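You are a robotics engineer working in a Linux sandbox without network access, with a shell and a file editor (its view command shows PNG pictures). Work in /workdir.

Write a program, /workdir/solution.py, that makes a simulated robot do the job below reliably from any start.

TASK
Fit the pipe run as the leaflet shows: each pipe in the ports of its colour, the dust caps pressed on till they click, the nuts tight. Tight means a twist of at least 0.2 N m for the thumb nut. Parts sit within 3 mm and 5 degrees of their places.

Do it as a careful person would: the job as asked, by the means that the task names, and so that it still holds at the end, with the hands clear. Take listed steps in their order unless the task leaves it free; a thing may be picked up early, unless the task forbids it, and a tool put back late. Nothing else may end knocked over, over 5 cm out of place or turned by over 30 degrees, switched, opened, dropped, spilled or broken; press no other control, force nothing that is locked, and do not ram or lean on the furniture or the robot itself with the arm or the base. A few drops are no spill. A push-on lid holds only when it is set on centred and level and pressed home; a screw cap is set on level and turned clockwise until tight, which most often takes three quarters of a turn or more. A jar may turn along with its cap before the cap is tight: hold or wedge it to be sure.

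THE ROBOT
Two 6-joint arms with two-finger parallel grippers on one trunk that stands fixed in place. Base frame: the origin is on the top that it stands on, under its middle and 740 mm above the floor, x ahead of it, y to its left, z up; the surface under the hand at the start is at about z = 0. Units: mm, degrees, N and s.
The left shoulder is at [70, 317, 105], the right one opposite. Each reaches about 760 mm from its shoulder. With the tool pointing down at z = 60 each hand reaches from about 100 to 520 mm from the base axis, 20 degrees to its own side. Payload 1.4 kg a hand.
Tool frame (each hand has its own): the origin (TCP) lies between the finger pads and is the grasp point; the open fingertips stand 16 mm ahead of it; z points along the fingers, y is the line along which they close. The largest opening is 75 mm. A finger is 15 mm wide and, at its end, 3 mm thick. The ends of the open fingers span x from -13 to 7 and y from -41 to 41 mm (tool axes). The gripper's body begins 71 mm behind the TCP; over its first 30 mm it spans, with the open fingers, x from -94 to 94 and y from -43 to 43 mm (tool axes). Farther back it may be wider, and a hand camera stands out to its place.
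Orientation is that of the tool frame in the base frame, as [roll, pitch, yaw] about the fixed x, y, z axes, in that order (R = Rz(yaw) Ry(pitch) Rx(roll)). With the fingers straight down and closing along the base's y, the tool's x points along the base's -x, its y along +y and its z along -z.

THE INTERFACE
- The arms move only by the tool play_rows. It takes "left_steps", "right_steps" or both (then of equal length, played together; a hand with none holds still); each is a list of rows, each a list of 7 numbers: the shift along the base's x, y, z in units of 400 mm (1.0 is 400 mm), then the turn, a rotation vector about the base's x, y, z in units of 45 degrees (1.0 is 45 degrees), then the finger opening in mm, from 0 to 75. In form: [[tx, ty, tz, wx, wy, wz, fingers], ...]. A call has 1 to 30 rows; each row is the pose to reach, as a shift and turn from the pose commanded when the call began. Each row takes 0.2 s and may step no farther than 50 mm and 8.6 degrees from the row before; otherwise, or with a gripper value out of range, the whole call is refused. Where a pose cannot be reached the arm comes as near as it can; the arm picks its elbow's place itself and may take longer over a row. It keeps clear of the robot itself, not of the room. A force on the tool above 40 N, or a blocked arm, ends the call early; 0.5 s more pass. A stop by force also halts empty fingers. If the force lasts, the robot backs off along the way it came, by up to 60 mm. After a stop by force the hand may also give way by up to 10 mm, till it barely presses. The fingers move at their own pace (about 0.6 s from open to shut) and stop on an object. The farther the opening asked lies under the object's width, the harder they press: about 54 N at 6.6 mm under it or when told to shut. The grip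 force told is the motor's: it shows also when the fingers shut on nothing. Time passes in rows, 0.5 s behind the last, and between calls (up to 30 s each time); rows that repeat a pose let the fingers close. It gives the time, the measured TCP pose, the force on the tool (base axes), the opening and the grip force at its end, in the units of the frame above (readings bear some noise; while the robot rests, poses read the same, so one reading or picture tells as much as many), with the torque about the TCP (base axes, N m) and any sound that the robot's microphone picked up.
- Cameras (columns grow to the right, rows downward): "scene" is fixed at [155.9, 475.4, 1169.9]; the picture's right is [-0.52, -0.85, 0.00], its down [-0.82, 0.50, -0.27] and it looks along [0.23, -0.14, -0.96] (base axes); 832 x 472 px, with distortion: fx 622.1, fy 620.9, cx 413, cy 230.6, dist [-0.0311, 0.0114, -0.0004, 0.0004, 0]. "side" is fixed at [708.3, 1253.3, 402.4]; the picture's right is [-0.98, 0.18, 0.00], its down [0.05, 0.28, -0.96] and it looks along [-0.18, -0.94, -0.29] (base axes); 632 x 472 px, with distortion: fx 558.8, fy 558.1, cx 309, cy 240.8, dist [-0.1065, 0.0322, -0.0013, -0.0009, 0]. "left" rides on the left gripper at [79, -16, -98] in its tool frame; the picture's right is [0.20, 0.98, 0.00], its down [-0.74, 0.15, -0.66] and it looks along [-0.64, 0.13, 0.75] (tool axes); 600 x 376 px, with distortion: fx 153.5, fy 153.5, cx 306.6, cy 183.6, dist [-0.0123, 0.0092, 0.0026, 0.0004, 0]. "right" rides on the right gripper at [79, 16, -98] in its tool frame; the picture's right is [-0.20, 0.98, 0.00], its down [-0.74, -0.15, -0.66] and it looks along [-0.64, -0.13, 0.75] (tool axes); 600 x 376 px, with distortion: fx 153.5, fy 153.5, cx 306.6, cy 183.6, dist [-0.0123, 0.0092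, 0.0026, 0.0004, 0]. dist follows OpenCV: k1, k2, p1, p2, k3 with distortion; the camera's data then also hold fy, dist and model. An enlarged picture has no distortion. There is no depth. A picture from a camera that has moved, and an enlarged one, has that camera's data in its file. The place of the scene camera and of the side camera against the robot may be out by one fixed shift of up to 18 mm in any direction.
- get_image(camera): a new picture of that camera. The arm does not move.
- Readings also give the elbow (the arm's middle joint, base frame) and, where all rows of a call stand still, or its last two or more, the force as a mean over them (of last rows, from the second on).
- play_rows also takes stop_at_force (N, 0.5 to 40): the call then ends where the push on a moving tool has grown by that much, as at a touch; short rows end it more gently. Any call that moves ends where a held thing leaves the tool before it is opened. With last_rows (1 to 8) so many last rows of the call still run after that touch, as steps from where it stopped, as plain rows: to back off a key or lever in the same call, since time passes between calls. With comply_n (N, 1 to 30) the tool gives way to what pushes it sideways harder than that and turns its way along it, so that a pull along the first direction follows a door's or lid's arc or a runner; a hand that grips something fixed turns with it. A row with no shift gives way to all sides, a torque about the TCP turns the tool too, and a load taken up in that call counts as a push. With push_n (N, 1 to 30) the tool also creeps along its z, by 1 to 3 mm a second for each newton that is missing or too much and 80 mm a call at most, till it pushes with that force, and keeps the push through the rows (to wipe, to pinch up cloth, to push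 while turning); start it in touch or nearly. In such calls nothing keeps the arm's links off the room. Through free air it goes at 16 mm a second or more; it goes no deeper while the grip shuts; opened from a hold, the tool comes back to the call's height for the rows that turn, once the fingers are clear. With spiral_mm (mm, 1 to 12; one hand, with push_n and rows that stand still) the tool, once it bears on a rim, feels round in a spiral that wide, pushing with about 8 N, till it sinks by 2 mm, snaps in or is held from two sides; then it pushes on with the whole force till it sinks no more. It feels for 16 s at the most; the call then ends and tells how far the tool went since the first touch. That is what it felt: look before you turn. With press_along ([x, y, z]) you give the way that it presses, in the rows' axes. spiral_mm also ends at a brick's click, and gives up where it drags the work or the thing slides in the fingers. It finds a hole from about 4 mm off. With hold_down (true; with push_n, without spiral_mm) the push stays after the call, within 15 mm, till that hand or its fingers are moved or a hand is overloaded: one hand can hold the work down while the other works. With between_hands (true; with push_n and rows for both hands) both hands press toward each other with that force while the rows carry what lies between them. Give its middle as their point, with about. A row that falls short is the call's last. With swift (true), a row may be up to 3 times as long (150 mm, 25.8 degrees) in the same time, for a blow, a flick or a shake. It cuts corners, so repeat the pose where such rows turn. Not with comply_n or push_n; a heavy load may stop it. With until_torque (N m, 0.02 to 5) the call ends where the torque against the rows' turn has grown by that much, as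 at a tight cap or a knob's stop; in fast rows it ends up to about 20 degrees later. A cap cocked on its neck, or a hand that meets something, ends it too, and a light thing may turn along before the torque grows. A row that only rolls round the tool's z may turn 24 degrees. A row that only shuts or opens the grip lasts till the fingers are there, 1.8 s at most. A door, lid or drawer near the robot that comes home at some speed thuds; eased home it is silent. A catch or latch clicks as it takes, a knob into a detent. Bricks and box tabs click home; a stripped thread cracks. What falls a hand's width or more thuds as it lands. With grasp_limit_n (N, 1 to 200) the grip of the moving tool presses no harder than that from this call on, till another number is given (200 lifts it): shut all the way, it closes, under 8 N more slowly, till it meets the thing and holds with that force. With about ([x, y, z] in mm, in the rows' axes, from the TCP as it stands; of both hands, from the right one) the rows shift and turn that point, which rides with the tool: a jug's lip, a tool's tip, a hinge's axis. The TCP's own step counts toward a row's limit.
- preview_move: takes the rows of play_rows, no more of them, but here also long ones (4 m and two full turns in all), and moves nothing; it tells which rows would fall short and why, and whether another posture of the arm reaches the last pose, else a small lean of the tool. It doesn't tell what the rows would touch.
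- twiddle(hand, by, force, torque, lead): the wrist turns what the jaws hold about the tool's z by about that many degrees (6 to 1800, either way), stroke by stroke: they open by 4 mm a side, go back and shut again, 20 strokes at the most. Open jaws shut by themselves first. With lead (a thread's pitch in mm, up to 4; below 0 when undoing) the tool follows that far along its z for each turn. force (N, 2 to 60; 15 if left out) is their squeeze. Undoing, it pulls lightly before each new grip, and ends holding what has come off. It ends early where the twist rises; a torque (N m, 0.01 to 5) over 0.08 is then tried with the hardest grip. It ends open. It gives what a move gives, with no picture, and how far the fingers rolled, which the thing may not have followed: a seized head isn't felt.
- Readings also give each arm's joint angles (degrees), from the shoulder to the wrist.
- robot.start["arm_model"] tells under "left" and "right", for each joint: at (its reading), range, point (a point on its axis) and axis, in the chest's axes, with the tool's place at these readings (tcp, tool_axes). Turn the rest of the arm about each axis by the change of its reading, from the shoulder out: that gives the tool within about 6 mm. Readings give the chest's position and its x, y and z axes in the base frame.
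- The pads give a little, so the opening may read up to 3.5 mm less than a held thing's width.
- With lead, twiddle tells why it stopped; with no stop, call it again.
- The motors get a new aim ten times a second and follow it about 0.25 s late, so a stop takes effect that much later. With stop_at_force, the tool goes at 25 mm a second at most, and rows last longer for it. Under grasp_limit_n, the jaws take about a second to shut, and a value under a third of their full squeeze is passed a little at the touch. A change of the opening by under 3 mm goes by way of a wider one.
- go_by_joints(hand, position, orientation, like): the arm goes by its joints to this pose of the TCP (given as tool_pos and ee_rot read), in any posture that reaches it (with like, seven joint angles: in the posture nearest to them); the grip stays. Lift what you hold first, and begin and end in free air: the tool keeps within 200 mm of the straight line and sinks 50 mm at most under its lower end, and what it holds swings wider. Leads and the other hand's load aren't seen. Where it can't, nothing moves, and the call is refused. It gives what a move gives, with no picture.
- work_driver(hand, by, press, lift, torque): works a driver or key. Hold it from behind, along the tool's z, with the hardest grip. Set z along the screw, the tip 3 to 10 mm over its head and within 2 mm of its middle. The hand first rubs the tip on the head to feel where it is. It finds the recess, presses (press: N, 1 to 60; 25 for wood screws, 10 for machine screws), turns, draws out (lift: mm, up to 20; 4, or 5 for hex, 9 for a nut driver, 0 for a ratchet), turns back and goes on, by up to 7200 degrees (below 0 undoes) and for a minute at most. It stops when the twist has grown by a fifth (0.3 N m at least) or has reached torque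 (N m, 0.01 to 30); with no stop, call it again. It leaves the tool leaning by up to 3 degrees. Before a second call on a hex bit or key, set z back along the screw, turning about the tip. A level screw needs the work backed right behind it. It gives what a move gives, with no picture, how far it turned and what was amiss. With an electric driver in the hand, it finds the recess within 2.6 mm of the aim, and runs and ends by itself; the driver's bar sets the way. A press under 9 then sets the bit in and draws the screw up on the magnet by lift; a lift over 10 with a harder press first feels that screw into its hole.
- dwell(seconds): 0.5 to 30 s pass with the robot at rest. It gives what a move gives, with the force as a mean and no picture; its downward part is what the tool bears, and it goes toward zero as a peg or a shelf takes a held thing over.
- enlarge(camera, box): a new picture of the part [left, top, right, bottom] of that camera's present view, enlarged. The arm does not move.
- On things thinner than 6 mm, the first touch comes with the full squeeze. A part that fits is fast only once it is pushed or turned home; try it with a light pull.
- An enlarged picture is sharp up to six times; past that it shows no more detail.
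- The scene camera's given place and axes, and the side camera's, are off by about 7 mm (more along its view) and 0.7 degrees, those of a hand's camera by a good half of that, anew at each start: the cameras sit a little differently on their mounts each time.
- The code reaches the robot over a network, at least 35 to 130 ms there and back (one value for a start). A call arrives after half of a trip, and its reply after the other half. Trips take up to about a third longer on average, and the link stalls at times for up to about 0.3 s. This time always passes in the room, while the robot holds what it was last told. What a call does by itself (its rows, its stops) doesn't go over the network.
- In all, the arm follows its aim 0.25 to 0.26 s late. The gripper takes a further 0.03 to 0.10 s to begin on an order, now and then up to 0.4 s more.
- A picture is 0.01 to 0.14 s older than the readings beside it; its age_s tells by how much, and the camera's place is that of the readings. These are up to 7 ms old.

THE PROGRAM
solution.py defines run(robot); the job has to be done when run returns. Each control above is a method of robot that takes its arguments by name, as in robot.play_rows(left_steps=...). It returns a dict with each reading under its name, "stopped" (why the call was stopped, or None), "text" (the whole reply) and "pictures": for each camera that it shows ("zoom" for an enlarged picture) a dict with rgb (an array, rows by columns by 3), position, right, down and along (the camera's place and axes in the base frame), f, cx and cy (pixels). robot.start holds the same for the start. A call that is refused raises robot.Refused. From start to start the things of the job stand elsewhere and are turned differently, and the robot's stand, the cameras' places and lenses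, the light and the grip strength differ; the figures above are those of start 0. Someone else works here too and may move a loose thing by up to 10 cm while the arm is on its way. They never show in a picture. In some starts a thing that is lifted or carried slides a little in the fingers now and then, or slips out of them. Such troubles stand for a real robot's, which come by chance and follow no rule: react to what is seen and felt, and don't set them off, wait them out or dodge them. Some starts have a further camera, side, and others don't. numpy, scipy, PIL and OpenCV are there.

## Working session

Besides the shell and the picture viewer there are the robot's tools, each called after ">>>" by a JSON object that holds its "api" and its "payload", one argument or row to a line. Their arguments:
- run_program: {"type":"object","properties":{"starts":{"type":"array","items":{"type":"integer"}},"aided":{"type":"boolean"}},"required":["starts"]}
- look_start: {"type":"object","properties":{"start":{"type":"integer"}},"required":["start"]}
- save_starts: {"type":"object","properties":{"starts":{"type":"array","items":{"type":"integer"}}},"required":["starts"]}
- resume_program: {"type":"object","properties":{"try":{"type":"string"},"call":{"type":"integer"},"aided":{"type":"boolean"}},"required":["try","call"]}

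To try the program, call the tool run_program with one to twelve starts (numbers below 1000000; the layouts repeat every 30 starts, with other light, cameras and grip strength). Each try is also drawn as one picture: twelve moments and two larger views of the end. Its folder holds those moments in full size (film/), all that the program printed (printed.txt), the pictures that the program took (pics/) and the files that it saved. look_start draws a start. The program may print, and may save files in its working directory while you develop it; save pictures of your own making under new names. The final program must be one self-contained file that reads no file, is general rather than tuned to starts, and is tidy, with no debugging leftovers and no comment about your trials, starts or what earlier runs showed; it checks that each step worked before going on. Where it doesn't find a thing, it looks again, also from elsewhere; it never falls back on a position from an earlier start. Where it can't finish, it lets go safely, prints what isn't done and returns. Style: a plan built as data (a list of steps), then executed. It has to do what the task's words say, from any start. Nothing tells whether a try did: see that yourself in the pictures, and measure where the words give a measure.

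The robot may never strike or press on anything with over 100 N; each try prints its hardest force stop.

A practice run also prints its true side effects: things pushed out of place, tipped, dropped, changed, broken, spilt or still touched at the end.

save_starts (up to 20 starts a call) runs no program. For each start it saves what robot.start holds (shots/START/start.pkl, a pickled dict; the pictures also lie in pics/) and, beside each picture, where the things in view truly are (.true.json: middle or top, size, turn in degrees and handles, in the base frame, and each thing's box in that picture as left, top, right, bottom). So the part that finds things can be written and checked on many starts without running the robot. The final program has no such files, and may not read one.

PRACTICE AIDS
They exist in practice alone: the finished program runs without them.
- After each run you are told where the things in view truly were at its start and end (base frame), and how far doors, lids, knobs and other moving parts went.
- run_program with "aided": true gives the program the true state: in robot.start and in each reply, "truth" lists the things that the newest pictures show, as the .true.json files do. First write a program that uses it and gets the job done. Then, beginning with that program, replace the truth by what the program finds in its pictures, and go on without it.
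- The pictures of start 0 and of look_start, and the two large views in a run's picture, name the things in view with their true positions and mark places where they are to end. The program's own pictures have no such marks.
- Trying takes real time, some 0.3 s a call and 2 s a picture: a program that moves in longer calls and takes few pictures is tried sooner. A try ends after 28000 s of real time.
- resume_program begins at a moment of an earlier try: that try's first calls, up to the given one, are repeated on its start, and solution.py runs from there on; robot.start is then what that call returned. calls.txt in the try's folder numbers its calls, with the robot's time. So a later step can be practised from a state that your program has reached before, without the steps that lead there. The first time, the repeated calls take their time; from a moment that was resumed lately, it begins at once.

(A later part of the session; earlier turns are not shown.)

```bash
cd /workdir; cat src/f_arm.py src/g_see.py
```

```text
# ---------------------------------------------------------------- driving an arm

IDLE_LAG, LAG_PER_LOAD = np.array([0.47, 0.42, 0.5, 0.68, 0.58, 0.62]), np.array([0, 0.08, 0.085, 0.15, 0.9, 0])
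LAG_BIAS = np.array([0, -0.13, -0.13, 0, 0, 0])
GEAR_PLAY = np.array([0.18, 0.05, 0.02, 0.05, 0.08, 0.05])
JOINT_SPRING = np.radians([80.0, 80.0, 80.0, 25.0, 10.0, 10.0])
HOME = np.array([0.0, -35.0, 110.0, 80.0, 0.0, 0.0])
OPEN = 75.0
FAST, SLOW, CREEP = 36.0, 14.0, 6.0


class Trouble(Exception):
    """A step did not go as planned."""


def friction_lag(q, way):
    """How far each joint trails its aim while it turns this way (from -1 to 1)."""
    return LAG_BIAS + way * (IDLE_LAG + LAG_PER_LOAD * np.abs(weight_torques(q)))


class Arm:
    """Moves one arm along paths of joint readings, with commands that lead each joint by its friction's lag."""

    def __init__(self, robot, hand):
        self.robot, self.hand = robot, hand
        self.terms, self.parent, self.gain = ARM_TERMS.copy(), None, np.ones(3)
        self.lens = Picture(robot.start["pictures"][hand])
        self.q = self.aim = self.rest = joints_of(hand, robot.start[hand + "_joint angles"])
        self.grip, self.sounds = OPEN, []
        self.read(robot.start)
        self.last_look = self.where()

    def where(self, q=None):
        """The true pose of the tool, as far as it is known."""
        q = self.q if q is None else q
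        before, behind = arm_ends(self.hand, self.terms)
        return before @ forward(self.hand, q + joint_errors(q, self.terms)) @ behind

    def camera(self, q=None):
        mount = self.terms[MOUNT]
        return self.where(q) @ shifted(camera_mount(self.hand), mount[:3]) @ pose(R=turn(mount[3:]))

    def joints(self, T):
        """The readings at which the tool truly has this pose, or each of a stack of poses."""
        before, behind = arm_ends(self.hand, self.terms)
        q = inverse(self.hand, inv(before) @ T @ inv(behind))
        return q - joint_errors(q - joint_errors(q, self.terms), self.terms)

    def link_balls(self, q):
        """Balls along the upper arm (the first four), the forearm and the wrist."""
        _, shoulder, elbow, knuckle, wrist, _ = place(arm_ends(self.hand, self.terms)[0], chain(self.hand, q)[1])
        balls = [(*(shoulder + share * (elbow - shoulder)), 42) for share in (0.2, 0.4, 0.6, 0.8)]
        balls += [(*(elbow + share * (knuckle - elbow)), 55 if share in (0, 1) else 42) for share in (0, 0.25, 0.5, 0.75, 1)]
        return np.array(balls + [(*wrist, 74)])

    def solids(self, q=None):
        """The arm as a list of (solids, pose), for what it hides."""
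        q = self.q if q is None else q
        _, shoulder, elbow, knuckle, wrist, _ = chain(self.hand, q)[1]
        links = [Rod(shoulder, elbow, 40), Rod(elbow, knuckle, 40), Rod(knuckle, wrist, 36)] + foot_solids(self.hand)
        return [(links, arm_ends(self.hand, self.terms)[0]), (gripper_solids(self.width), self.where(q))]

    def read(self, reply):
        name = self.hand + "_"
        turned = Rotation.from_euler("xyz", reply[name + "ee_rot"], degrees=True).as_matrix()
        motors = joints_of(self.hand, reply[name + "joint angles"])
        again = inverse(self.hand, pose(reply[name + "tool_pos"], turned))
        if np.abs(again - motors).max() < 0.4:
            motors = (motors + again) / 2
        self.q = np.clip(self.q, motors - GEAR_PLAY, motors + GEAR_PLAY)
        self.width, self.squeeze = max(0.0, reply[name + "grip_width"]), reply[name + "grasp_force"]
        self.force = np.array(reply[name + "force"])
        self.sounds += [line for line in reply.get("text", "").splitlines() if line.startswith("heard")]

    def anchor(self):
        """Makes the commanded pose known, by commanding the present one outright."""
        aim = np.clip(self.q, JOINT_LOW + 1, JOINT_HIGH - 1)
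        T = forward(self.hand, aim)
        angles = Rotation.from_matrix(T[:3, :3]).as_euler("xyz", degrees=True)
        self.aim = aim
        try:
            self.read(self.robot.go_by_joints(hand=self.hand, position=list(T[:3, 3]), orientation=list(angles)))
        except self.robot.Refused:
            dbg("ANCHOR REFUSED")  #dbg
            self.play([aim])

    def play(self, aims):
        aims = [np.clip(aim, JOINT_LOW, JOINT_HIGH) for aim in aims]
        aims = [q for a, b in zip([self.aim] + aims, aims) for q in self.rows_between(a, b, 46.0, 8.3)]
        for first in range(0, len(aims), 30):
            origin, rows = forward(self.hand, self.aim), []
            for aim in aims[first:first + 30]:
                T = forward(self.hand, aim)
                rows.append([*(T[:3, 3] - origin[:3, 3]) / 400, *turn_of(T[:3, :3] @ origin[:3, :3].T) / 45, self.grip])
            try:
                reply = self.robot.play_rows(**{self.hand + "_steps": rows})
            except self.robot.Refused as refusal:
                raise Trouble(f"a move of the {self.hand} arm was refused: {refusal}") from None
            self.aim = aim
            self.read(reply)
            dbg_play(self, reply)  #dbg
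            if reply["stopped"]:
                dbg("STOPPED", reply["stopped"], self.force, self.width, reply["text"][:300])  #dbg
                self.anchor()
                raise Trouble(f"the {self.hand} arm was stopped: {reply['stopped']}")

    def rows_between(self, a, b, stride, swing):
        """Even steps from a to b, none of which shifts the tool by more than stride or turns it by more than swing."""
        rates = np.array([jacobian(self.hand, q) @ (b - a) for q in (a, (a + b) / 2, b)])
        shift, turned = (np.linalg.norm(part, axis=1).max() for part in (rates[:, :3], rates[:, 3:]))
        count = int(max(1, np.ceil(max(shift / stride, turned / swing, np.abs(b - a).max() / swing))))
        return [a + (b - a) * (k + 1) / count for k in range(count)]

    def follow(self, path, stride=FAST, swing=None):
        """Goes through the joint readings of path, by at most stride mm and swing degrees a row."""
        aims, last, lead = [], self.q, self.eased(0.9)
        for point in path:
            moving = np.abs(point - last) > 0.12
            lead = np.where(moving, friction_lag(point, np.sign(point - last)), lead)
            point = np.where(moving, point, last)
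            aims += [q + lead for q in self.rows_between(last, point, stride, swing or min(7.0, stride / 3))]
            aims += aims[-1:] * (stride > 20)
            self.q, last = np.where(np.abs(point - last) > 1, point - lead, self.q), point
        self.play(aims + aims[-1:])
        if stride > 20 and np.abs(self.q - last).max() > 4:
            self.anchor()
            raise Trouble(f"the {self.hand} arm fell short")

    def eased(self, share):
        """The joints' present lag, cut down to this share of what friction can hold."""
        return np.clip(self.aim - self.q, friction_lag(self.q, -share), friction_lag(self.q, share))

    def glide(self, *poses, stride=SLOW):
        """Takes the tool along straight lines through these poses."""
        stops = []
        for start, end in zip((self.where(),) + poses, poses):
            way = nudge_of(inv(start) @ end)
            count = int(np.linalg.norm(way[:3]) / 18) + 1
            stops += [start @ nudge(way * (k + 1) / count) for k in range(count)]
        path = self.joints(np.array(stops))
        if joint_room(path).min() < -3:
            raise Trouble(f"the {self.hand} arm cannot go straight on")
        self.follow(list(path), stride)

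    def trim(self, change):
        """Turns the joints by these small angles, and eases the pull on those that are to stay."""
        lag, way = self.aim - self.q, np.sign(change)
        lead = np.where(way * lag > way * friction_lag(self.q, 0.6 * way), lag, friction_lag(self.q, 0.75 * way))
        aim = self.q + np.where(np.abs(change) > 0.04, change + lead, self.eased(0.6))
        self.play([(self.aim + 2 * aim) / 3, aim, aim])

    def lead_for(self, push=0.0, twist=0.0):
        """How far each joint's aim must lead for the tool to push down (N) and to twist clockwise (N m) that hard."""
        rates = jacobian(self.hand, self.q)
        return -(np.degrees(rates[2]) / 1000 * push + rates[5] * twist) / JOINT_SPRING

    def bear(self, push=0.0, twist=0.0):
        """Pushes and twists from where the tool is, on top of what the joints' friction takes."""
        lead = self.lead_for(push, twist)
        aim = self.q + lead + friction_lag(self.q, 0.8 * np.clip(lead / 0.4, -1, 1))
        self.play([(2 * self.aim + aim) / 3, (self.aim + 2 * aim) / 3, aim, aim])

    def push(self):
        """About how hard the tool pushes down, by how far the shoulder trails its aim."""
        return (self.aim - self.q - friction_lag(self.q, 1.0))[1] / self.lead_for(1.0)[1]

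    def twist(self):
        """About how hard the tool twists clockwise, by how far the last joint trails its aim."""
        return (self.aim - self.q - friction_lag(self.q, -1.0))[5] / self.lead_for(0.0, 1.0)[5]

        self.grip = float(np.clip(opening, 0, OPEN))
        self.play([self.aim] * 3)

    def picture(self, window=(0, 0, 600, 376)):
        picture = Picture(self.robot.enlarge(camera=self.hand, box=[int(v) for v in window])["pictures"]["zoom"])
        dbg_picture(picture)  #dbg
        return picture

    def window(self, points, margin=6.0):
        """The part of the camera's view that holds those of these points that it can see."""
        uv = self.lens.pixels(place(inv(self.camera()), points))
        uv = uv[self.lens.inside(uv, -10)]
        if not len(uv):
            raise Trouble(f"the {self.hand} camera cannot see the place")
        low, high, size = uv.min(0) - margin, uv.max(0) + margin, self.lens.size
        extent = size * np.clip(((high - low) / size).max(), 1 / 6, 1)
        corner = np.clip((low + high - extent) / 2, 0, size - extent)
        return np.r_[corner, corner + extent].round()


# ---------------------------------------------------------------- looking

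SCAN_POSTURES = np.array([(-25, 85, 85, 45, -100), (-25, 85, 85, -45, 100)], float)
QUARTERS = [(0, 0, 300, 188), (300, 0, 600, 188), (0, 188, 300, 376), (300, 188, 600, 376)]
FINGER_WINDOW = (210, 120, 410, 246)


def resting_spread(kind, shift, yaw):
    """How a thing that stands on the bench may lie about its upright pose. A pipe may stand on the tray or astride the plate."""
    if kind.stand:
        return spread_of(shift, shift, 8, 2.5, 4, yaw)
    return spread_of(shift, shift, 0.3, 0.1, 0.1, 0.01 if kind.round else yaw)


class Lookout:
    """Moves the arms about and looks at things with the hand cameras."""

    def __init__(self, robot, kinds):
        self.arms = [Arm(robot, hand) for hand in SIDE]
        self.scene = Scene(self.arms)
        self.fixture, self.tray, self.leaflet = (Thing(kind, np.eye(4)) for kind in (FIXTURE, TRAY, LEAFLET))
        self.parts = [Thing(kind, np.eye(4)) for kind in kinds]

    def held_by(self, arm):
        return next((thing for thing in self.scene.things if thing.parent is arm), None)

    def travel(self, arm, q):
        """Takes the arm to these readings by a free way, once the other arm is at rest."""
        for other in self.arms:
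            if other is not arm and np.abs(other.q - other.rest).max() > 3:
                self.travel(other, other.rest)
        held = self.held_by(arm)
        load = None if held is None else place_balls(held.pose, held.kind.balls)
        space = Space(self.scene, arm, arm.width, load=load)
        out, into = space.gate(arm.q), space.gate(q)
        way = space.route(out, into)
        if out is not arm.q:
            arm.follow([out], SLOW)
        arm.follow(way)
        if into is not q:
            arm.follow([q], SLOW)

    def share_of(self, arm, picture, points, colour, but=None):
        """How far the picture shows this colour at those of the points that nothing hides, and how many of them these are."""
        camera = arm.camera()
        uv, rays = picture.pixels(place(inv(camera), points)), points - camera[:3, 3]
        depth = cast(self.scene.in_view(arm, but), camera[:3, 3], unit(rays))[0]
        seen = picture.inside(uv) & (depth > np.linalg.norm(rays, axis=1) - 3)
        like = likeness(sample(picture.rgb, uv[None])[0] * arm.gain, colour)
        return (like * seen).sum() / max(1, seen.sum()), seen.mean()

    def shows(self, arm, picture, thing, T):
        """Whether the thing's colour fills its outline at this pose, and ends there."""
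        kind = thing.kind
        if kind.colour is None:
            return True
        within, around = (self.share_of(arm, picture, kind.lifted(T, p), kind.colour, thing) for p in (kind.inner, kind.outer))
        dbg("shows", kind.name, within, around)  #dbg
        return within[1] > 0.3 and within[0] - around[0] > 0.3

    def snap(self, arm, thing, points=None):
        """A close picture of the thing, or of these points, wide enough for what is uncertain."""
        self.scene.drift(arm)
        H = self.scene.sensitivity(arm, thing)
        slack = 2 + 2 * np.sqrt(np.trace((H @ self.scene.cover @ H.T)[:3, :3]) / 3)
        return arm.picture(arm.window(thing.kind.around(thing.where(), slack) if points is None else points))

    def correct(self, arm, thing, pictures, least=0.4, sure=0.0):
        """Corrects what is known by how the pictures show the thing, and tells whether they do.

        The edges' support must reach least. Where it is less than sure, the colour must be right too."""
        fit = self.scene.measure(arm, thing, pictures)
        seen = fit.support >= least and fit.count >= 8 and (fit.support >= sure or self.shows(arm, pictures[0], thing, fit.pose))
        dbg_fit("correct", self, arm, thing, pictures, fit, seen)  #dbg
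        if seen:
            self.scene.accept(arm, thing, fit)
        return seen

    def check_camera(self, arm):
        """Finds how the camera sits on its mount, from the fingers' outline."""
        for opening in (OPEN, 20.0):
            arm.set_grip(opening)
            fingers = Thing(Kind("fingers", gripper_solids(arm.width)), np.eye(4), arm)
            if not self.correct(arm, fingers, [arm.picture(FINGER_WINDOW)], 0.3):
                raise Trouble(f"the {arm.hand} camera does not show the fingers")

    def wide_view(self, arm, windows):
        self.scene.drift(arm)
        pictures = [arm.picture(window) for window in windows]
        gains = [gain for gain in (picture.white_gain() for picture in pictures) if gain is not None]
        if gains:
            arm.gain = np.median(gains, 0)
        return pictures

    def sightings(self, arm, pictures, kind, count):
        """Poses at which a thing of this kind seems to stand, leaving out what is known to be something else."""
        beneath = (FIXTURE, TRAY, ROOM) if kind.stand else (ROOM,)
        known = [(t.kind.solids, t.where()) for t in self.scene.things if t.kind not in beneath and (t.kind is not kind or t.parent)]
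        masks = [p.uncovered(arm.camera(), known + self.scene.robot_solids(arm)) for p in pictures]
        return match_pattern(pictures, masks, arm.camera(), arm.gain, kind, count)

    def identify(self, arm, thing, T):
        """Looks closely at a pose where the thing seems to stand, and notes it there if it does."""
        kind = thing.kind
        picture = arm.picture(arm.window(kind.around(T, 14)))
        others = [(t.kind.solids, t.where()) for t in self.scene.things if t.kind is not ROOM] + self.scene.robot_solids(arm)
        spread = resting_spread(kind, 4, 2.5) + spread_of(0, 0, 1, 0.3, 0.3, 0) * (60 if kind is FIXTURE else 6)
        if kind is FIXTURE:
            fits = [fit_body([picture], arm.camera(), kind.solids, T @ half, spread, others) for half in kind.turns]
            colours = [self.port_colours(arm, picture, fit.pose) for fit in fits]
            fit, seen = fits[np.argmax(colours)], max(colours) > 0.1 + 2 * min(colours)
        else:
            fit = fit_body([picture], arm.camera(), kind.solids, T, spread, others)
            seen = self.shows(arm, picture, thing, fit.pose)
        seen = seen and fit.support > 0.4 and fit.count > 10
        dbg_fit("identify", self, arm, thing, [picture], fit, seen, T)  #dbg
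        if seen:
            upright = flat_pose(*fit.pose[:2, 3], kind.stand, yaw_of(fit.pose))
            self.scene.put(thing, upright, None, resting_spread(kind, 40, 10))
            self.scene.accept(arm, thing, self.scene.measure(arm, thing, [picture], start=fit.pose))
        return seen

    def port_colours(self, arm, picture, T):
        """How well the rings around the ports have their colours with the plate at this pose."""
        shares = []
        for colour, (x, y) in PORTS.items():
            points = np.vstack([np.c_[ring(9.4) + (end * x, y), np.full(12, PORT_TOP + 0.3)] for end in (-1, 1)])
            shares.append(self.share_of(arm, picture, place(T, points), RGB[colour])[0])
        dbg("ports", np.array(shares))  #dbg
        return np.mean(shares)

    def find_fixture(self):
        """Looks all round with the arms drawn in, since the walls are not known until the base plate is."""
        starts = [arm.q[0] for arm in self.arms]
        for swing in (0, -45, 45, -90, 90):
            for arm, start in zip(self.arms, starts):
                for posture in SCAN_POSTURES:
                    arm.follow([np.r_[np.clip(start + swing * SIDE[arm.hand], -120, 120), posture]])
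                    arm.rest = arm.q
                    pictures = self.wide_view(arm, [(0, 0, 600, 376)])
                    if any(self.identify(arm, self.fixture, T) for T in self.sightings(arm, pictures, FIXTURE, 2)):
                        return
        raise Trouble("the base plate was not found")

    def get_bearings(self):
        for arm in self.arms:
            arm.anchor()
            arm.follow([np.r_[arm.q[0], HOME[1:]]])
            arm.rest = arm.q
            self.check_camera(arm)
        self.find_fixture()
        leaning = carry_over(inv(pose(R=LEAFLET_PLACE[:3, :3])))
        self.scene.put(Thing(ROOM, np.eye(4)), np.eye(4), self.fixture, np.zeros((6, 6)))
        self.scene.put(self.tray, TRAY_PLACE, self.fixture, spread_of(5, 5, 0.3, 0.1, 0.1, 1))
        self.scene.put(self.leaflet, LEAFLET_PLACE, self.fixture, leaning @ spread_of(28, 16, 1, 0.7, 0.1, 4) @ leaning.T)
        for arm in self.arms:
            space = Space(self.scene, arm, OPEN)
            rests = [np.r_[outward * SIDE[arm.hand], HOME[1:]] for outward in (90, 60, 120, 30, 0)]
            rest = max(rests, key=space.gap)
            arm.follow(space.route(arm.q, rest))
            arm.rest = rest

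    def viewpoints(self, points):
        """Free scanning postures of both arms, each with how well it shows each of the points and in which quarter."""
        tall = [(t.kind.solids, t.where()) for t in (self.leaflet,)]
        found = []
        for arm in self.arms:
            space = Space(self.scene, arm, arm.width)
            for q in (np.r_[base, posture] for base in range(-100, 101, 25) for posture in SCAN_POSTURES):
                if space.gap(q) > 20:
                    camera = arm.camera(q)
                    uv, rays = arm.lens.pixels(place(inv(camera), points)), points - camera[:3, 3]
                    free = arm.lens.uncovered(camera, tall + self.scene.robot_solids(arm, q))
                    free = sample(cv2.erode(free, np.ones((13, 13)), borderValue=0), uv[None])[0]
                    quality = free * np.clip((-unit(rays)[:, 2] - 0.55) / 0.3, 0, 1)
                    found.append((arm, q, quality, (uv[:, 0] > 300) + 2 * (uv[:, 1] > 188)))
        return found

    def on_bench(self, T):
        x, y, _ = place(inv(self.fixture.where()), T[:3, 3])
        return np.abs(BENCH_AREA - (x, y)).sum(1).min() < 30

    def spot(self, arm, pictures):
        """Finds those of the missing parts that these pictures show."""
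        for kind in dict.fromkeys(part.kind for part in sorted(self.missing(), key=lambda part: -part.kind.high[0])):
            alike = [part for part in self.parts if part.kind is kind]
            poses = [T for T in self.sightings(arm, pictures, kind, len(alike) + 2) if self.on_bench(T)]
            known = [part.where()[:2, 3] for part in alike if part in self.scene.things]
            pairs = sorted((np.linalg.norm(T[:2, 3] - at), i, j) for i, T in enumerate(poses) for j, at in enumerate(known))
            matched = {}
            for distance, i, j in pairs:
                if distance < 40 and i not in matched and j not in matched.values():
                    matched[i] = j
            for i, T in enumerate(poses):
                wanted = [part for part in alike if part not in self.scene.things]
                if wanted and i not in matched:
                    self.identify(arm, wanted[0], T)

    def missing(self):
        return [part for part in self.parts if part not in self.scene.things]

    def forget(self, part):
        part.pose, part.parent = part.where(), None
        if part in self.scene.things:
            self.scene.drop(part)

    def survey(self, near=None, views=16, doubtful=()):
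        """Looks over the bench from one viewpoint after another, first around near, until no part is missing or doubtful."""
        points = place(self.fixture.where(), np.c_[BENCH_AREA, np.full(len(BENCH_AREA), 10.0)])
        centre, reach = (self.fixture.where()[:2, 3], 500) if near is None else (near[:2], 90)
        need = 0.002 + np.exp(-0.5 * (np.linalg.norm(points[:, :2] - centre, axis=1) / reach) ** 2)
        options = self.viewpoints(points)
        for _ in range(min(views, len(options))):
            if not self.missing() and not doubtful:
                break
            gains = [need @ quality / (250 + np.abs(q - arm.q).max()) for arm, q, quality, _ in options]
            arm, q, quality, quarter = options.pop(int(np.argmax(gains)))
            self.travel(arm, q)
            for part in doubtful:
                self.forget(part)
            doubtful = ()
            self.check_furniture(arm)
            worth = np.bincount(quarter, need * quality, 4)
            self.spot(arm, self.wide_view(arm, [window for window, w in zip(QUARTERS, worth) if w >= 0.06 * worth.max()]))
            need *= 1 - 0.85 * quality

    def check_furniture(self, arm):
        """Takes a bearing on the base plate, and on the tray and the leaflet the first time that they show well."""
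        free = arm.lens.uncovered(arm.camera(), self.scene.robot_solids(arm))
        for thing in (self.fixture, self.tray, self.leaflet):
            uv = arm.lens.pixels(place(inv(arm.camera()), thing.kind.around(thing.where(), 0)))
            if not thing.fitted and sample(free, uv[None]).mean() > 0.6:
                thing.fitted = self.correct(arm, thing, [self.snap(arm, thing)]) and thing is not self.fixture
```

```bash
cd /workdir; cat src/h_plan.py src/z_run.py src/y_dbg.py
```

```text
# ---------------------------------------------------------------- choosing how to take a thing and where to put it

SIDE_ROOM, LET_GO = 7.0, 4.5
LOOK_FROM, LOOK_CLOSE, LIFT, HOVER = 50.0, 20.0, 28.0, 18.0
LONGEST_STROKE, STROKE_STEP = 195.0, 7.5


class Holds:
    """Every way in which one arm could hold a thing at one pose: a cost for each turn of the thing and each grip.

    The hand must be able to go up by rise, to draw back by back and to turn the thing by rolls.
    Whether there is room for that is checked only on demand."""

    def __init__(self, space, kind, grips, T, rise=LIFT, back=LOOK_FROM, usable=True, rolls=()):
        self.space, self.poses = space, T @ kind.turns
        self.tools = self.poses[:, None] @ grips
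        stages = [self.tools, backed(self.tools, back / 2), backed(self.tools, back), raised(self.tools, rise / 2),
                  raised(self.tools, rise)] + [self.poses[:, None] @ flat_pose(0, 0, 0, roll) @ grips for roll in rolls]
        self.joints = space.arm.joints(np.array(stages))
        room = joint_room(self.joints).min(0)
        steady = np.abs(self.joints - self.joints[0]).max((0, -1)) < 90
        reach = np.linalg.norm(self.tools[..., :2, 3] - arm_foot(space.arm.hand)[:2], axis=-1)
        cost = np.maximum(0, 12 - room) / 4 + (reach / 400) ** 2 + np.abs(self.joints[0, ..., 5]) / 200
        self.cost = np.where((room > 1.5) & steady & usable, cost, np.inf)
        self.checked = np.zeros(self.cost.shape, bool)

    def check(self, grip):
        """Adds the cost of a tight fit to the best turn for this grip, and tells whether that had been done before."""
        at = self.cost[:, grip].argmin(), grip
        if self.checked[at]:
            return True
        self.checked[at], least = True, np.inf
        for q in self.joints[(slice(None),) + at]:
            gaps = self.space.gaps(q) * (1, 1, 3)
            least = min(least, gaps.min())
            if (gaps + BULK_ALLOWANCE).min() < 0.5:
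                least = -np.inf
                break
        self.cost[at] += 0.7 * max(0.0, 7 - least) + 2 * max(0.0, -least)
        return False


class Carry:
    """One arm takes a thing from where it lies and brings it to a pose."""

    def __init__(self, thing, start, end, limit=np.inf):
        self.thing, self.arm, self.cost, kind = thing, start.space.arm, np.inf, thing.kind
        while True:
            total = kind.grip_costs + start.cost.min(0) + end.cost.min(0)
            best = total.argmin()
            if total[best] >= limit:
                return
            if start.check(best) and end.check(best):
                self.cost, self.grip = total[best], kind.grips[best]
                self.turn, self.goal = kind.turns[start.cost[:, best].argmin()], end.poses[end.cost[:, best].argmin()]
                return


def free_spots(space, fixture, kind, count):
    """Some upright poses on the bench with room all round."""
    chance, found = np.random.default_rng(count), []
    points = place(fixture.where(), np.c_[BENCH_AREA, np.zeros(len(BENCH_AREA))])
    reach = np.min([np.linalg.norm(points - arm_foot(hand), axis=1) for hand in SIDE], 0)
    points = points[(reach > 170) & (reach < 470) & (BENCH_AREA[:, 1] > -270)]
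    for x, y, _ in points[chance.integers(len(points), size=8 * count)]:
        T = flat_pose(x, y, kind.stand, chance.uniform(0, 180))
        if len(found) < count and space.obstacles.gap(place_balls(T, kind.balls)) > 18:
            found.append(T)
    return found


def spot_for_held(scene, fixture, thing):
    """The best pose on the bench at which the arm can set the thing down, held as it is."""
    space, best, least = Space(scene, thing.parent, thing.kind.width + 2 * SIDE_ROOM, thing), None, np.inf
    for T in free_spots(space, fixture, thing.kind, 120):
        holds = Holds(space, thing.kind, inv(thing.pose)[None], T)
        way = np.linalg.norm(T[:3, 3] - thing.where()[:3, 3]) / 200
        while holds.cost.min() + way < least:
            if holds.check(0):
                best, least = holds.poses[holds.cost.argmin()], holds.cost.min() + way
    if best is None:
        raise Trouble(f"no room to set the {thing.kind.name} down")
    return best


class Planner:
    """Finds the best way to bring one thing to its seat: straight there, or by way of a free spot on the bench."""

    def __init__(self, scene, fixture, thing, seat):
        self.fixture, self.thing, self.kind = fixture, thing, thing.kind
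        self.open = [Space(scene, arm, thing.kind.width + 2 * SIDE_ROOM, thing) for arm in scene.arms]
        narrow = [Space(scene, arm, thing.kind.width + 2 * LET_GO, thing) for arm in scene.arms]
        self.starts = self.holds_at(thing.where())
        self.ends = [Holds(space, self.kind, self.kind.grips, fixture.where() @ seat.pose, seat.rise + HOVER, LIFT,
                           self.kind.square, seat.rolls) for space in narrow]
        self.direct = self.cheapest(self.starts, self.ends)

    def holds_at(self, T):
        return [Holds(space, self.kind, self.kind.grips, T) for space in self.open]

    def cheapest(self, starts, ends, limit=np.inf):
        return min((Carry(self.thing, start, end, limit) for start, end in zip(starts, ends)), key=lambda carry: carry.cost)

    def relay(self):
        """The first of two carries by way of a free spot, or None where that is no better than going straight."""
        first, limit = None, self.direct.cost - 7
        for count in (60, 240):
            if limit < 4 or (count > 60 and np.isfinite(limit)):
                break
            for T in free_spots(self.open[0], self.fixture, self.kind, count):
                between = self.holds_at(T)
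                onward = self.cheapest(between, self.ends, limit - 1)
                there = self.cheapest(self.starts, between, limit - onward.cost) if onward.cost < limit else onward
                if there.cost + onward.cost < limit:
                    first, limit = there, there.cost + onward.cost
        return first


def best_carry(scene, fixture, things, seat):
    """The carry to do now with one of these things, and whether it ends at the seat."""
    for planner in sorted((Planner(scene, fixture, thing, seat) for thing in things), key=lambda p: p.direct.cost):
        relay = planner.relay()
        dbg("plan", planner.kind.name, "direct", planner.direct.arm.hand, planner.direct.cost, "relay", relay and (relay.arm.hand, relay.cost))  #dbg
        if relay or np.isfinite(planner.direct.cost):
            return relay or planner.direct, relay is None
    raise Trouble(f"no way found to bring the {things[0].kind.name} to its place")


def best_stroke(space, kind, centre):
    """The tool's poses along the longest clockwise stroke, leaning little, that turns a nut at this pose."""
    circle, best, most = centre @ np.array([flat_pose(0, 0, 0, -yaw) for yaw in np.arange(0, 360, STROKE_STEP)]), None, 0.0
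    for grip_pose, cost in sorted(zip(kind.grips, kind.grip_costs), key=lambda each: each[1]):
        if most >= LONGEST_STROKE / (1 + cost / 3):
            break
        joints = space.arm.joints(circle @ grip_pose)
        free = np.array([joint_room(q) > 5 and space.gaps(q).min() > 3 for q in joints])
        onward = free & np.roll(free, -1) & (np.abs(np.roll(joints, -1, 0) - joints).max(1) < 20)
        behind = space.arm.joints(backed(circle @ grip_pose, LIFT))
        for first in np.nonzero(joint_room(behind) > 2)[0]:
            steps = min(np.argmin(np.r_[np.roll(onward, -first), False]), int(LONGEST_STROKE / STROKE_STEP))
            if steps * STROKE_STEP / (1 + cost / 3) > most and space.gaps(behind[first]).min() > 3:
                best, most = np.roll(circle, -first, 0)[:steps + 1] @ grip_pose, steps * STROKE_STEP / (1 + cost / 3)
    if best is None:
        raise Trouble("no room to turn the thumb nut")
    return best


class Seat:
    """Where a part ends up on the base plate, from how far above that it is guided, and what turns it needs room for."""

    def __init__(self, part, x, y, z, yaw, top, rolls=()):
        self.kind, self.pose, self.rolls = KINDS[part], flat_pose(x, y, z, yaw), rolls
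        self.rise = top - place(self.pose, self.kind.tips)[0, 2]


BLOCK_SEAT = {"black": PEDESTAL_TOP, "brown": PEDESTAL_TOP + 18, "cream": PEDESTAL_TOP + 42}
NUT_SEAT = BLOCK_SEAT["cream"] + BLOCK_HEIGHT["cream"]
CORNERS = [(-1, 1), (1, 1), (-1, -1), (1, -1)]


def cap_seats():
    return [Seat("cap", sx * NIPPLE[0], sy * NIPPLE[1], PORT_TOP, 0, NIPPLE_TOP) for sx, sy in CORNERS]


def block_seats(colour):
    return [Seat(colour, x, 0, BLOCK_SEAT[colour], 90, STUD_TOP) for x in (-STUD[0], STUD[0])]


def pipe_seats(*colours):
    return [Seat(c, 0, PORTS[c][1], PORT_FLOOR + pipe_height(c), 0, PORT_TOP) for c in colours]


def nut_seats():
    return [Seat("nut", sx * STUD[0], sy * STUD[1], NUT_SEAT, 0, STUD_TOP, (-30, -60)) for sx, sy in CORNERS]


# ---------------------------------------------------------------- the job

PLAN = [
    ("press the dust caps on", cap_seats(), Handling.click_on),
    ("lay the black blocks", block_seats("black"), Handling.push_on),
    ("plug in the short pipes", pipe_seats("yellow", "blue", "red"), Handling.push_on),
    ("lay the brown blocks", block_seats("brown"), Handling.push_on),
    ("plug in the long pipes", pipe_seats("purple", "green"), Handling.push_on),
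    ("lay the cream blocks", block_seats("cream"), Handling.push_on),
    ("tighten the thumb nuts", nut_seats(), Handling.screw_on),
]


def run(robot):
    robot = Counted(robot)  #dbg
    todo = [(name, seat, skill) for name, seats, skill in PLAN for seat in seats]
    fitter = Fitter(robot, [seat.kind for _, seat, _ in todo])
    if RESUME:  #dbg
        fitter = dbg_load(RESUME, robot); del todo[:len(todo) - fitter.left]; fitter.get_bearings = fitter.survey = lambda: None  #dbg
    try:
        fitter.get_bearings()
        fitter.survey()
        while todo:
            fitter.left = len(todo); vars(fitter).pop("get_bearings", 0); vars(fitter).pop("survey", 0); dbg_snap(fitter, f"{19 - len(todo)} {todo[0][1].kind.name}")  #dbg
            _, seat, skill = todo[0]
            fitter.fill(seat, skill)
            todo.pop(0)
    except Trouble as trouble:
        print(f"Stopped, since {trouble}.")
    except Exception:  #dbg
        print(traceback.format_exc()[-400:]); dbg_save(); return  #dbg
    fitter.stand_back()
    print("Not done: " + "; ".join(dict.fromkeys(name for name, _, _ in todo)) + "." if todo else "The pipe run is fitted.")
    print(19 - len(todo), DBG["t"], DBG["pics"], round(time.time() - DBG["wall"]), sum("TROUBLE" in l for l in DBG["lines"])); dbg_save()  #dbg


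# ---------------------------------------------------------------- development only
import pickle, time, base64, zlib, traceback
np.set_printoptions(precision=2, suppress=True, linewidth=220)
DBG = dict(calls=0, pics=0, t=0.0, notes=[], lines=[], plays=[], snaps={}, wall=time.time())


class Counted:
    def __init__(self, robot):
        self._robot, self.start, self.Refused = robot, robot.start, robot.Refused

    def __getattr__(self, name):
        def call(**k):
            DBG["calls"] += 1
            r = getattr(self._robot, name)(**k)
            DBG["t"] = r.get("t", DBG["t"])
            return r
        return call


def dbg(*a):
    def f(x):
        if isinstance(x, (float, np.floating)): return f"{x:.2f}"
        if isinstance(x, tuple): return "(" + " ".join(map(f, x)) + ")"
        return str(x)
    DBG["lines"].append(f"[{DBG['calls']} {DBG['t']:.0f}s] " + " ".join(map(f, a)))


def dbg_play(arm, reply):
    DBG["plays"].append(dict(call=DBG["calls"], h=arm.hand, t=reply["t"], aim=arm.aim.copy(), q=arm.q.copy(), force=arm.force, moment=reply.get(arm.hand + "_moment"), width=arm.width,
                             squeeze=arm.squeeze, text=reply["text"], T=arm.where()))


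def dbg_picture(picture):
    DBG["pics"] += 1
    picture.index, picture.call = DBG["pics"], DBG["calls"]


def dbg_fit(tag, job, arm, thing, pictures, fit, seen, guess=None):
    guess = thing.where() if guess is None else guess
    dbg(tag, arm.hand[0], thing.kind.name, "pic", [p.call for p in pictures], "ok" if seen else "NO", "sup", fit.support, "n", int(fit.count), "moved", nudge_of(inv(guess) @ fit.pose).round(1),
        "at", fit.pose[:3, 3].round())
    DBG["notes"].append(dict(tag=tag, call=DBG["calls"], h=arm.hand, kind=thing.kind.name, pics=[p.call for p in pictures], camera=arm.camera(), guess=guess, pose=fit.pose, seen=seen,
                             support=fit.support, count=fit.count, width=arm.width, tool=arm.where(), q=arm.q.copy(), gain=arm.gain, spread=getattr(fit, "spread", None),
                             others=[(t.kind.name, t.where()) for t in job.scene.things if t is not thing]))


def all_kinds():
    return {k.name: k for k in list(KINDS.values()) + [FIXTURE, TRAY, LEAFLET, ROOM]}


class Saver(pickle.Pickler):
    def persistent_id(self, o):
        if isinstance(o, Kind): return "K" + o.name
        if isinstance(o, Counted): return "R"
        if isinstance(o, Picture): return "P" + zlib.compress(pickle.dumps({k: v for k, v in vars(o).items() if k not in ("rgb", "features", "slopes")})).hex()
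        if isinstance(o, type) and o.__name__ in globals() and globals()[o.__name__] is o and hasattr(o, "__dict__") and o.__module__ == Kind.__module__: return "C" + o.__name__


def dbg_snap(job, label):
    import io
    b = io.BytesIO(); Saver(b, 2).dump(job)
    DBG["snaps"][DBG["calls"]] = (label, zlib.compress(b.getvalue()))
    dbg("SNAP", label)
    dbg_save()


def dbg_load(data, robot):
    import io

    class Loader(pickle.Unpickler):
        def persistent_load(self, k):
            if k[0] == "K": return all_kinds()[k[1:]]
            if k[0] == "C": return globals()[k[1:]]
            if k[0] == "P":
                p = Picture.__new__(Picture); vars(p).update(pickle.loads(zlib.decompress(bytes.fromhex(k[1:])))); p.rgb = np.zeros((376, 600, 3), np.uint8); return p
            return robot
    return Loader(io.BytesIO(zlib.decompress(data))).load()


def dbg_save():
    open("log.txt", "w").write("\n".join(DBG["lines"]) + "\n")
    pickle.dump({k: DBG[k] for k in ("notes", "plays", "snaps")}, open("log.pkl", "wb"))
```

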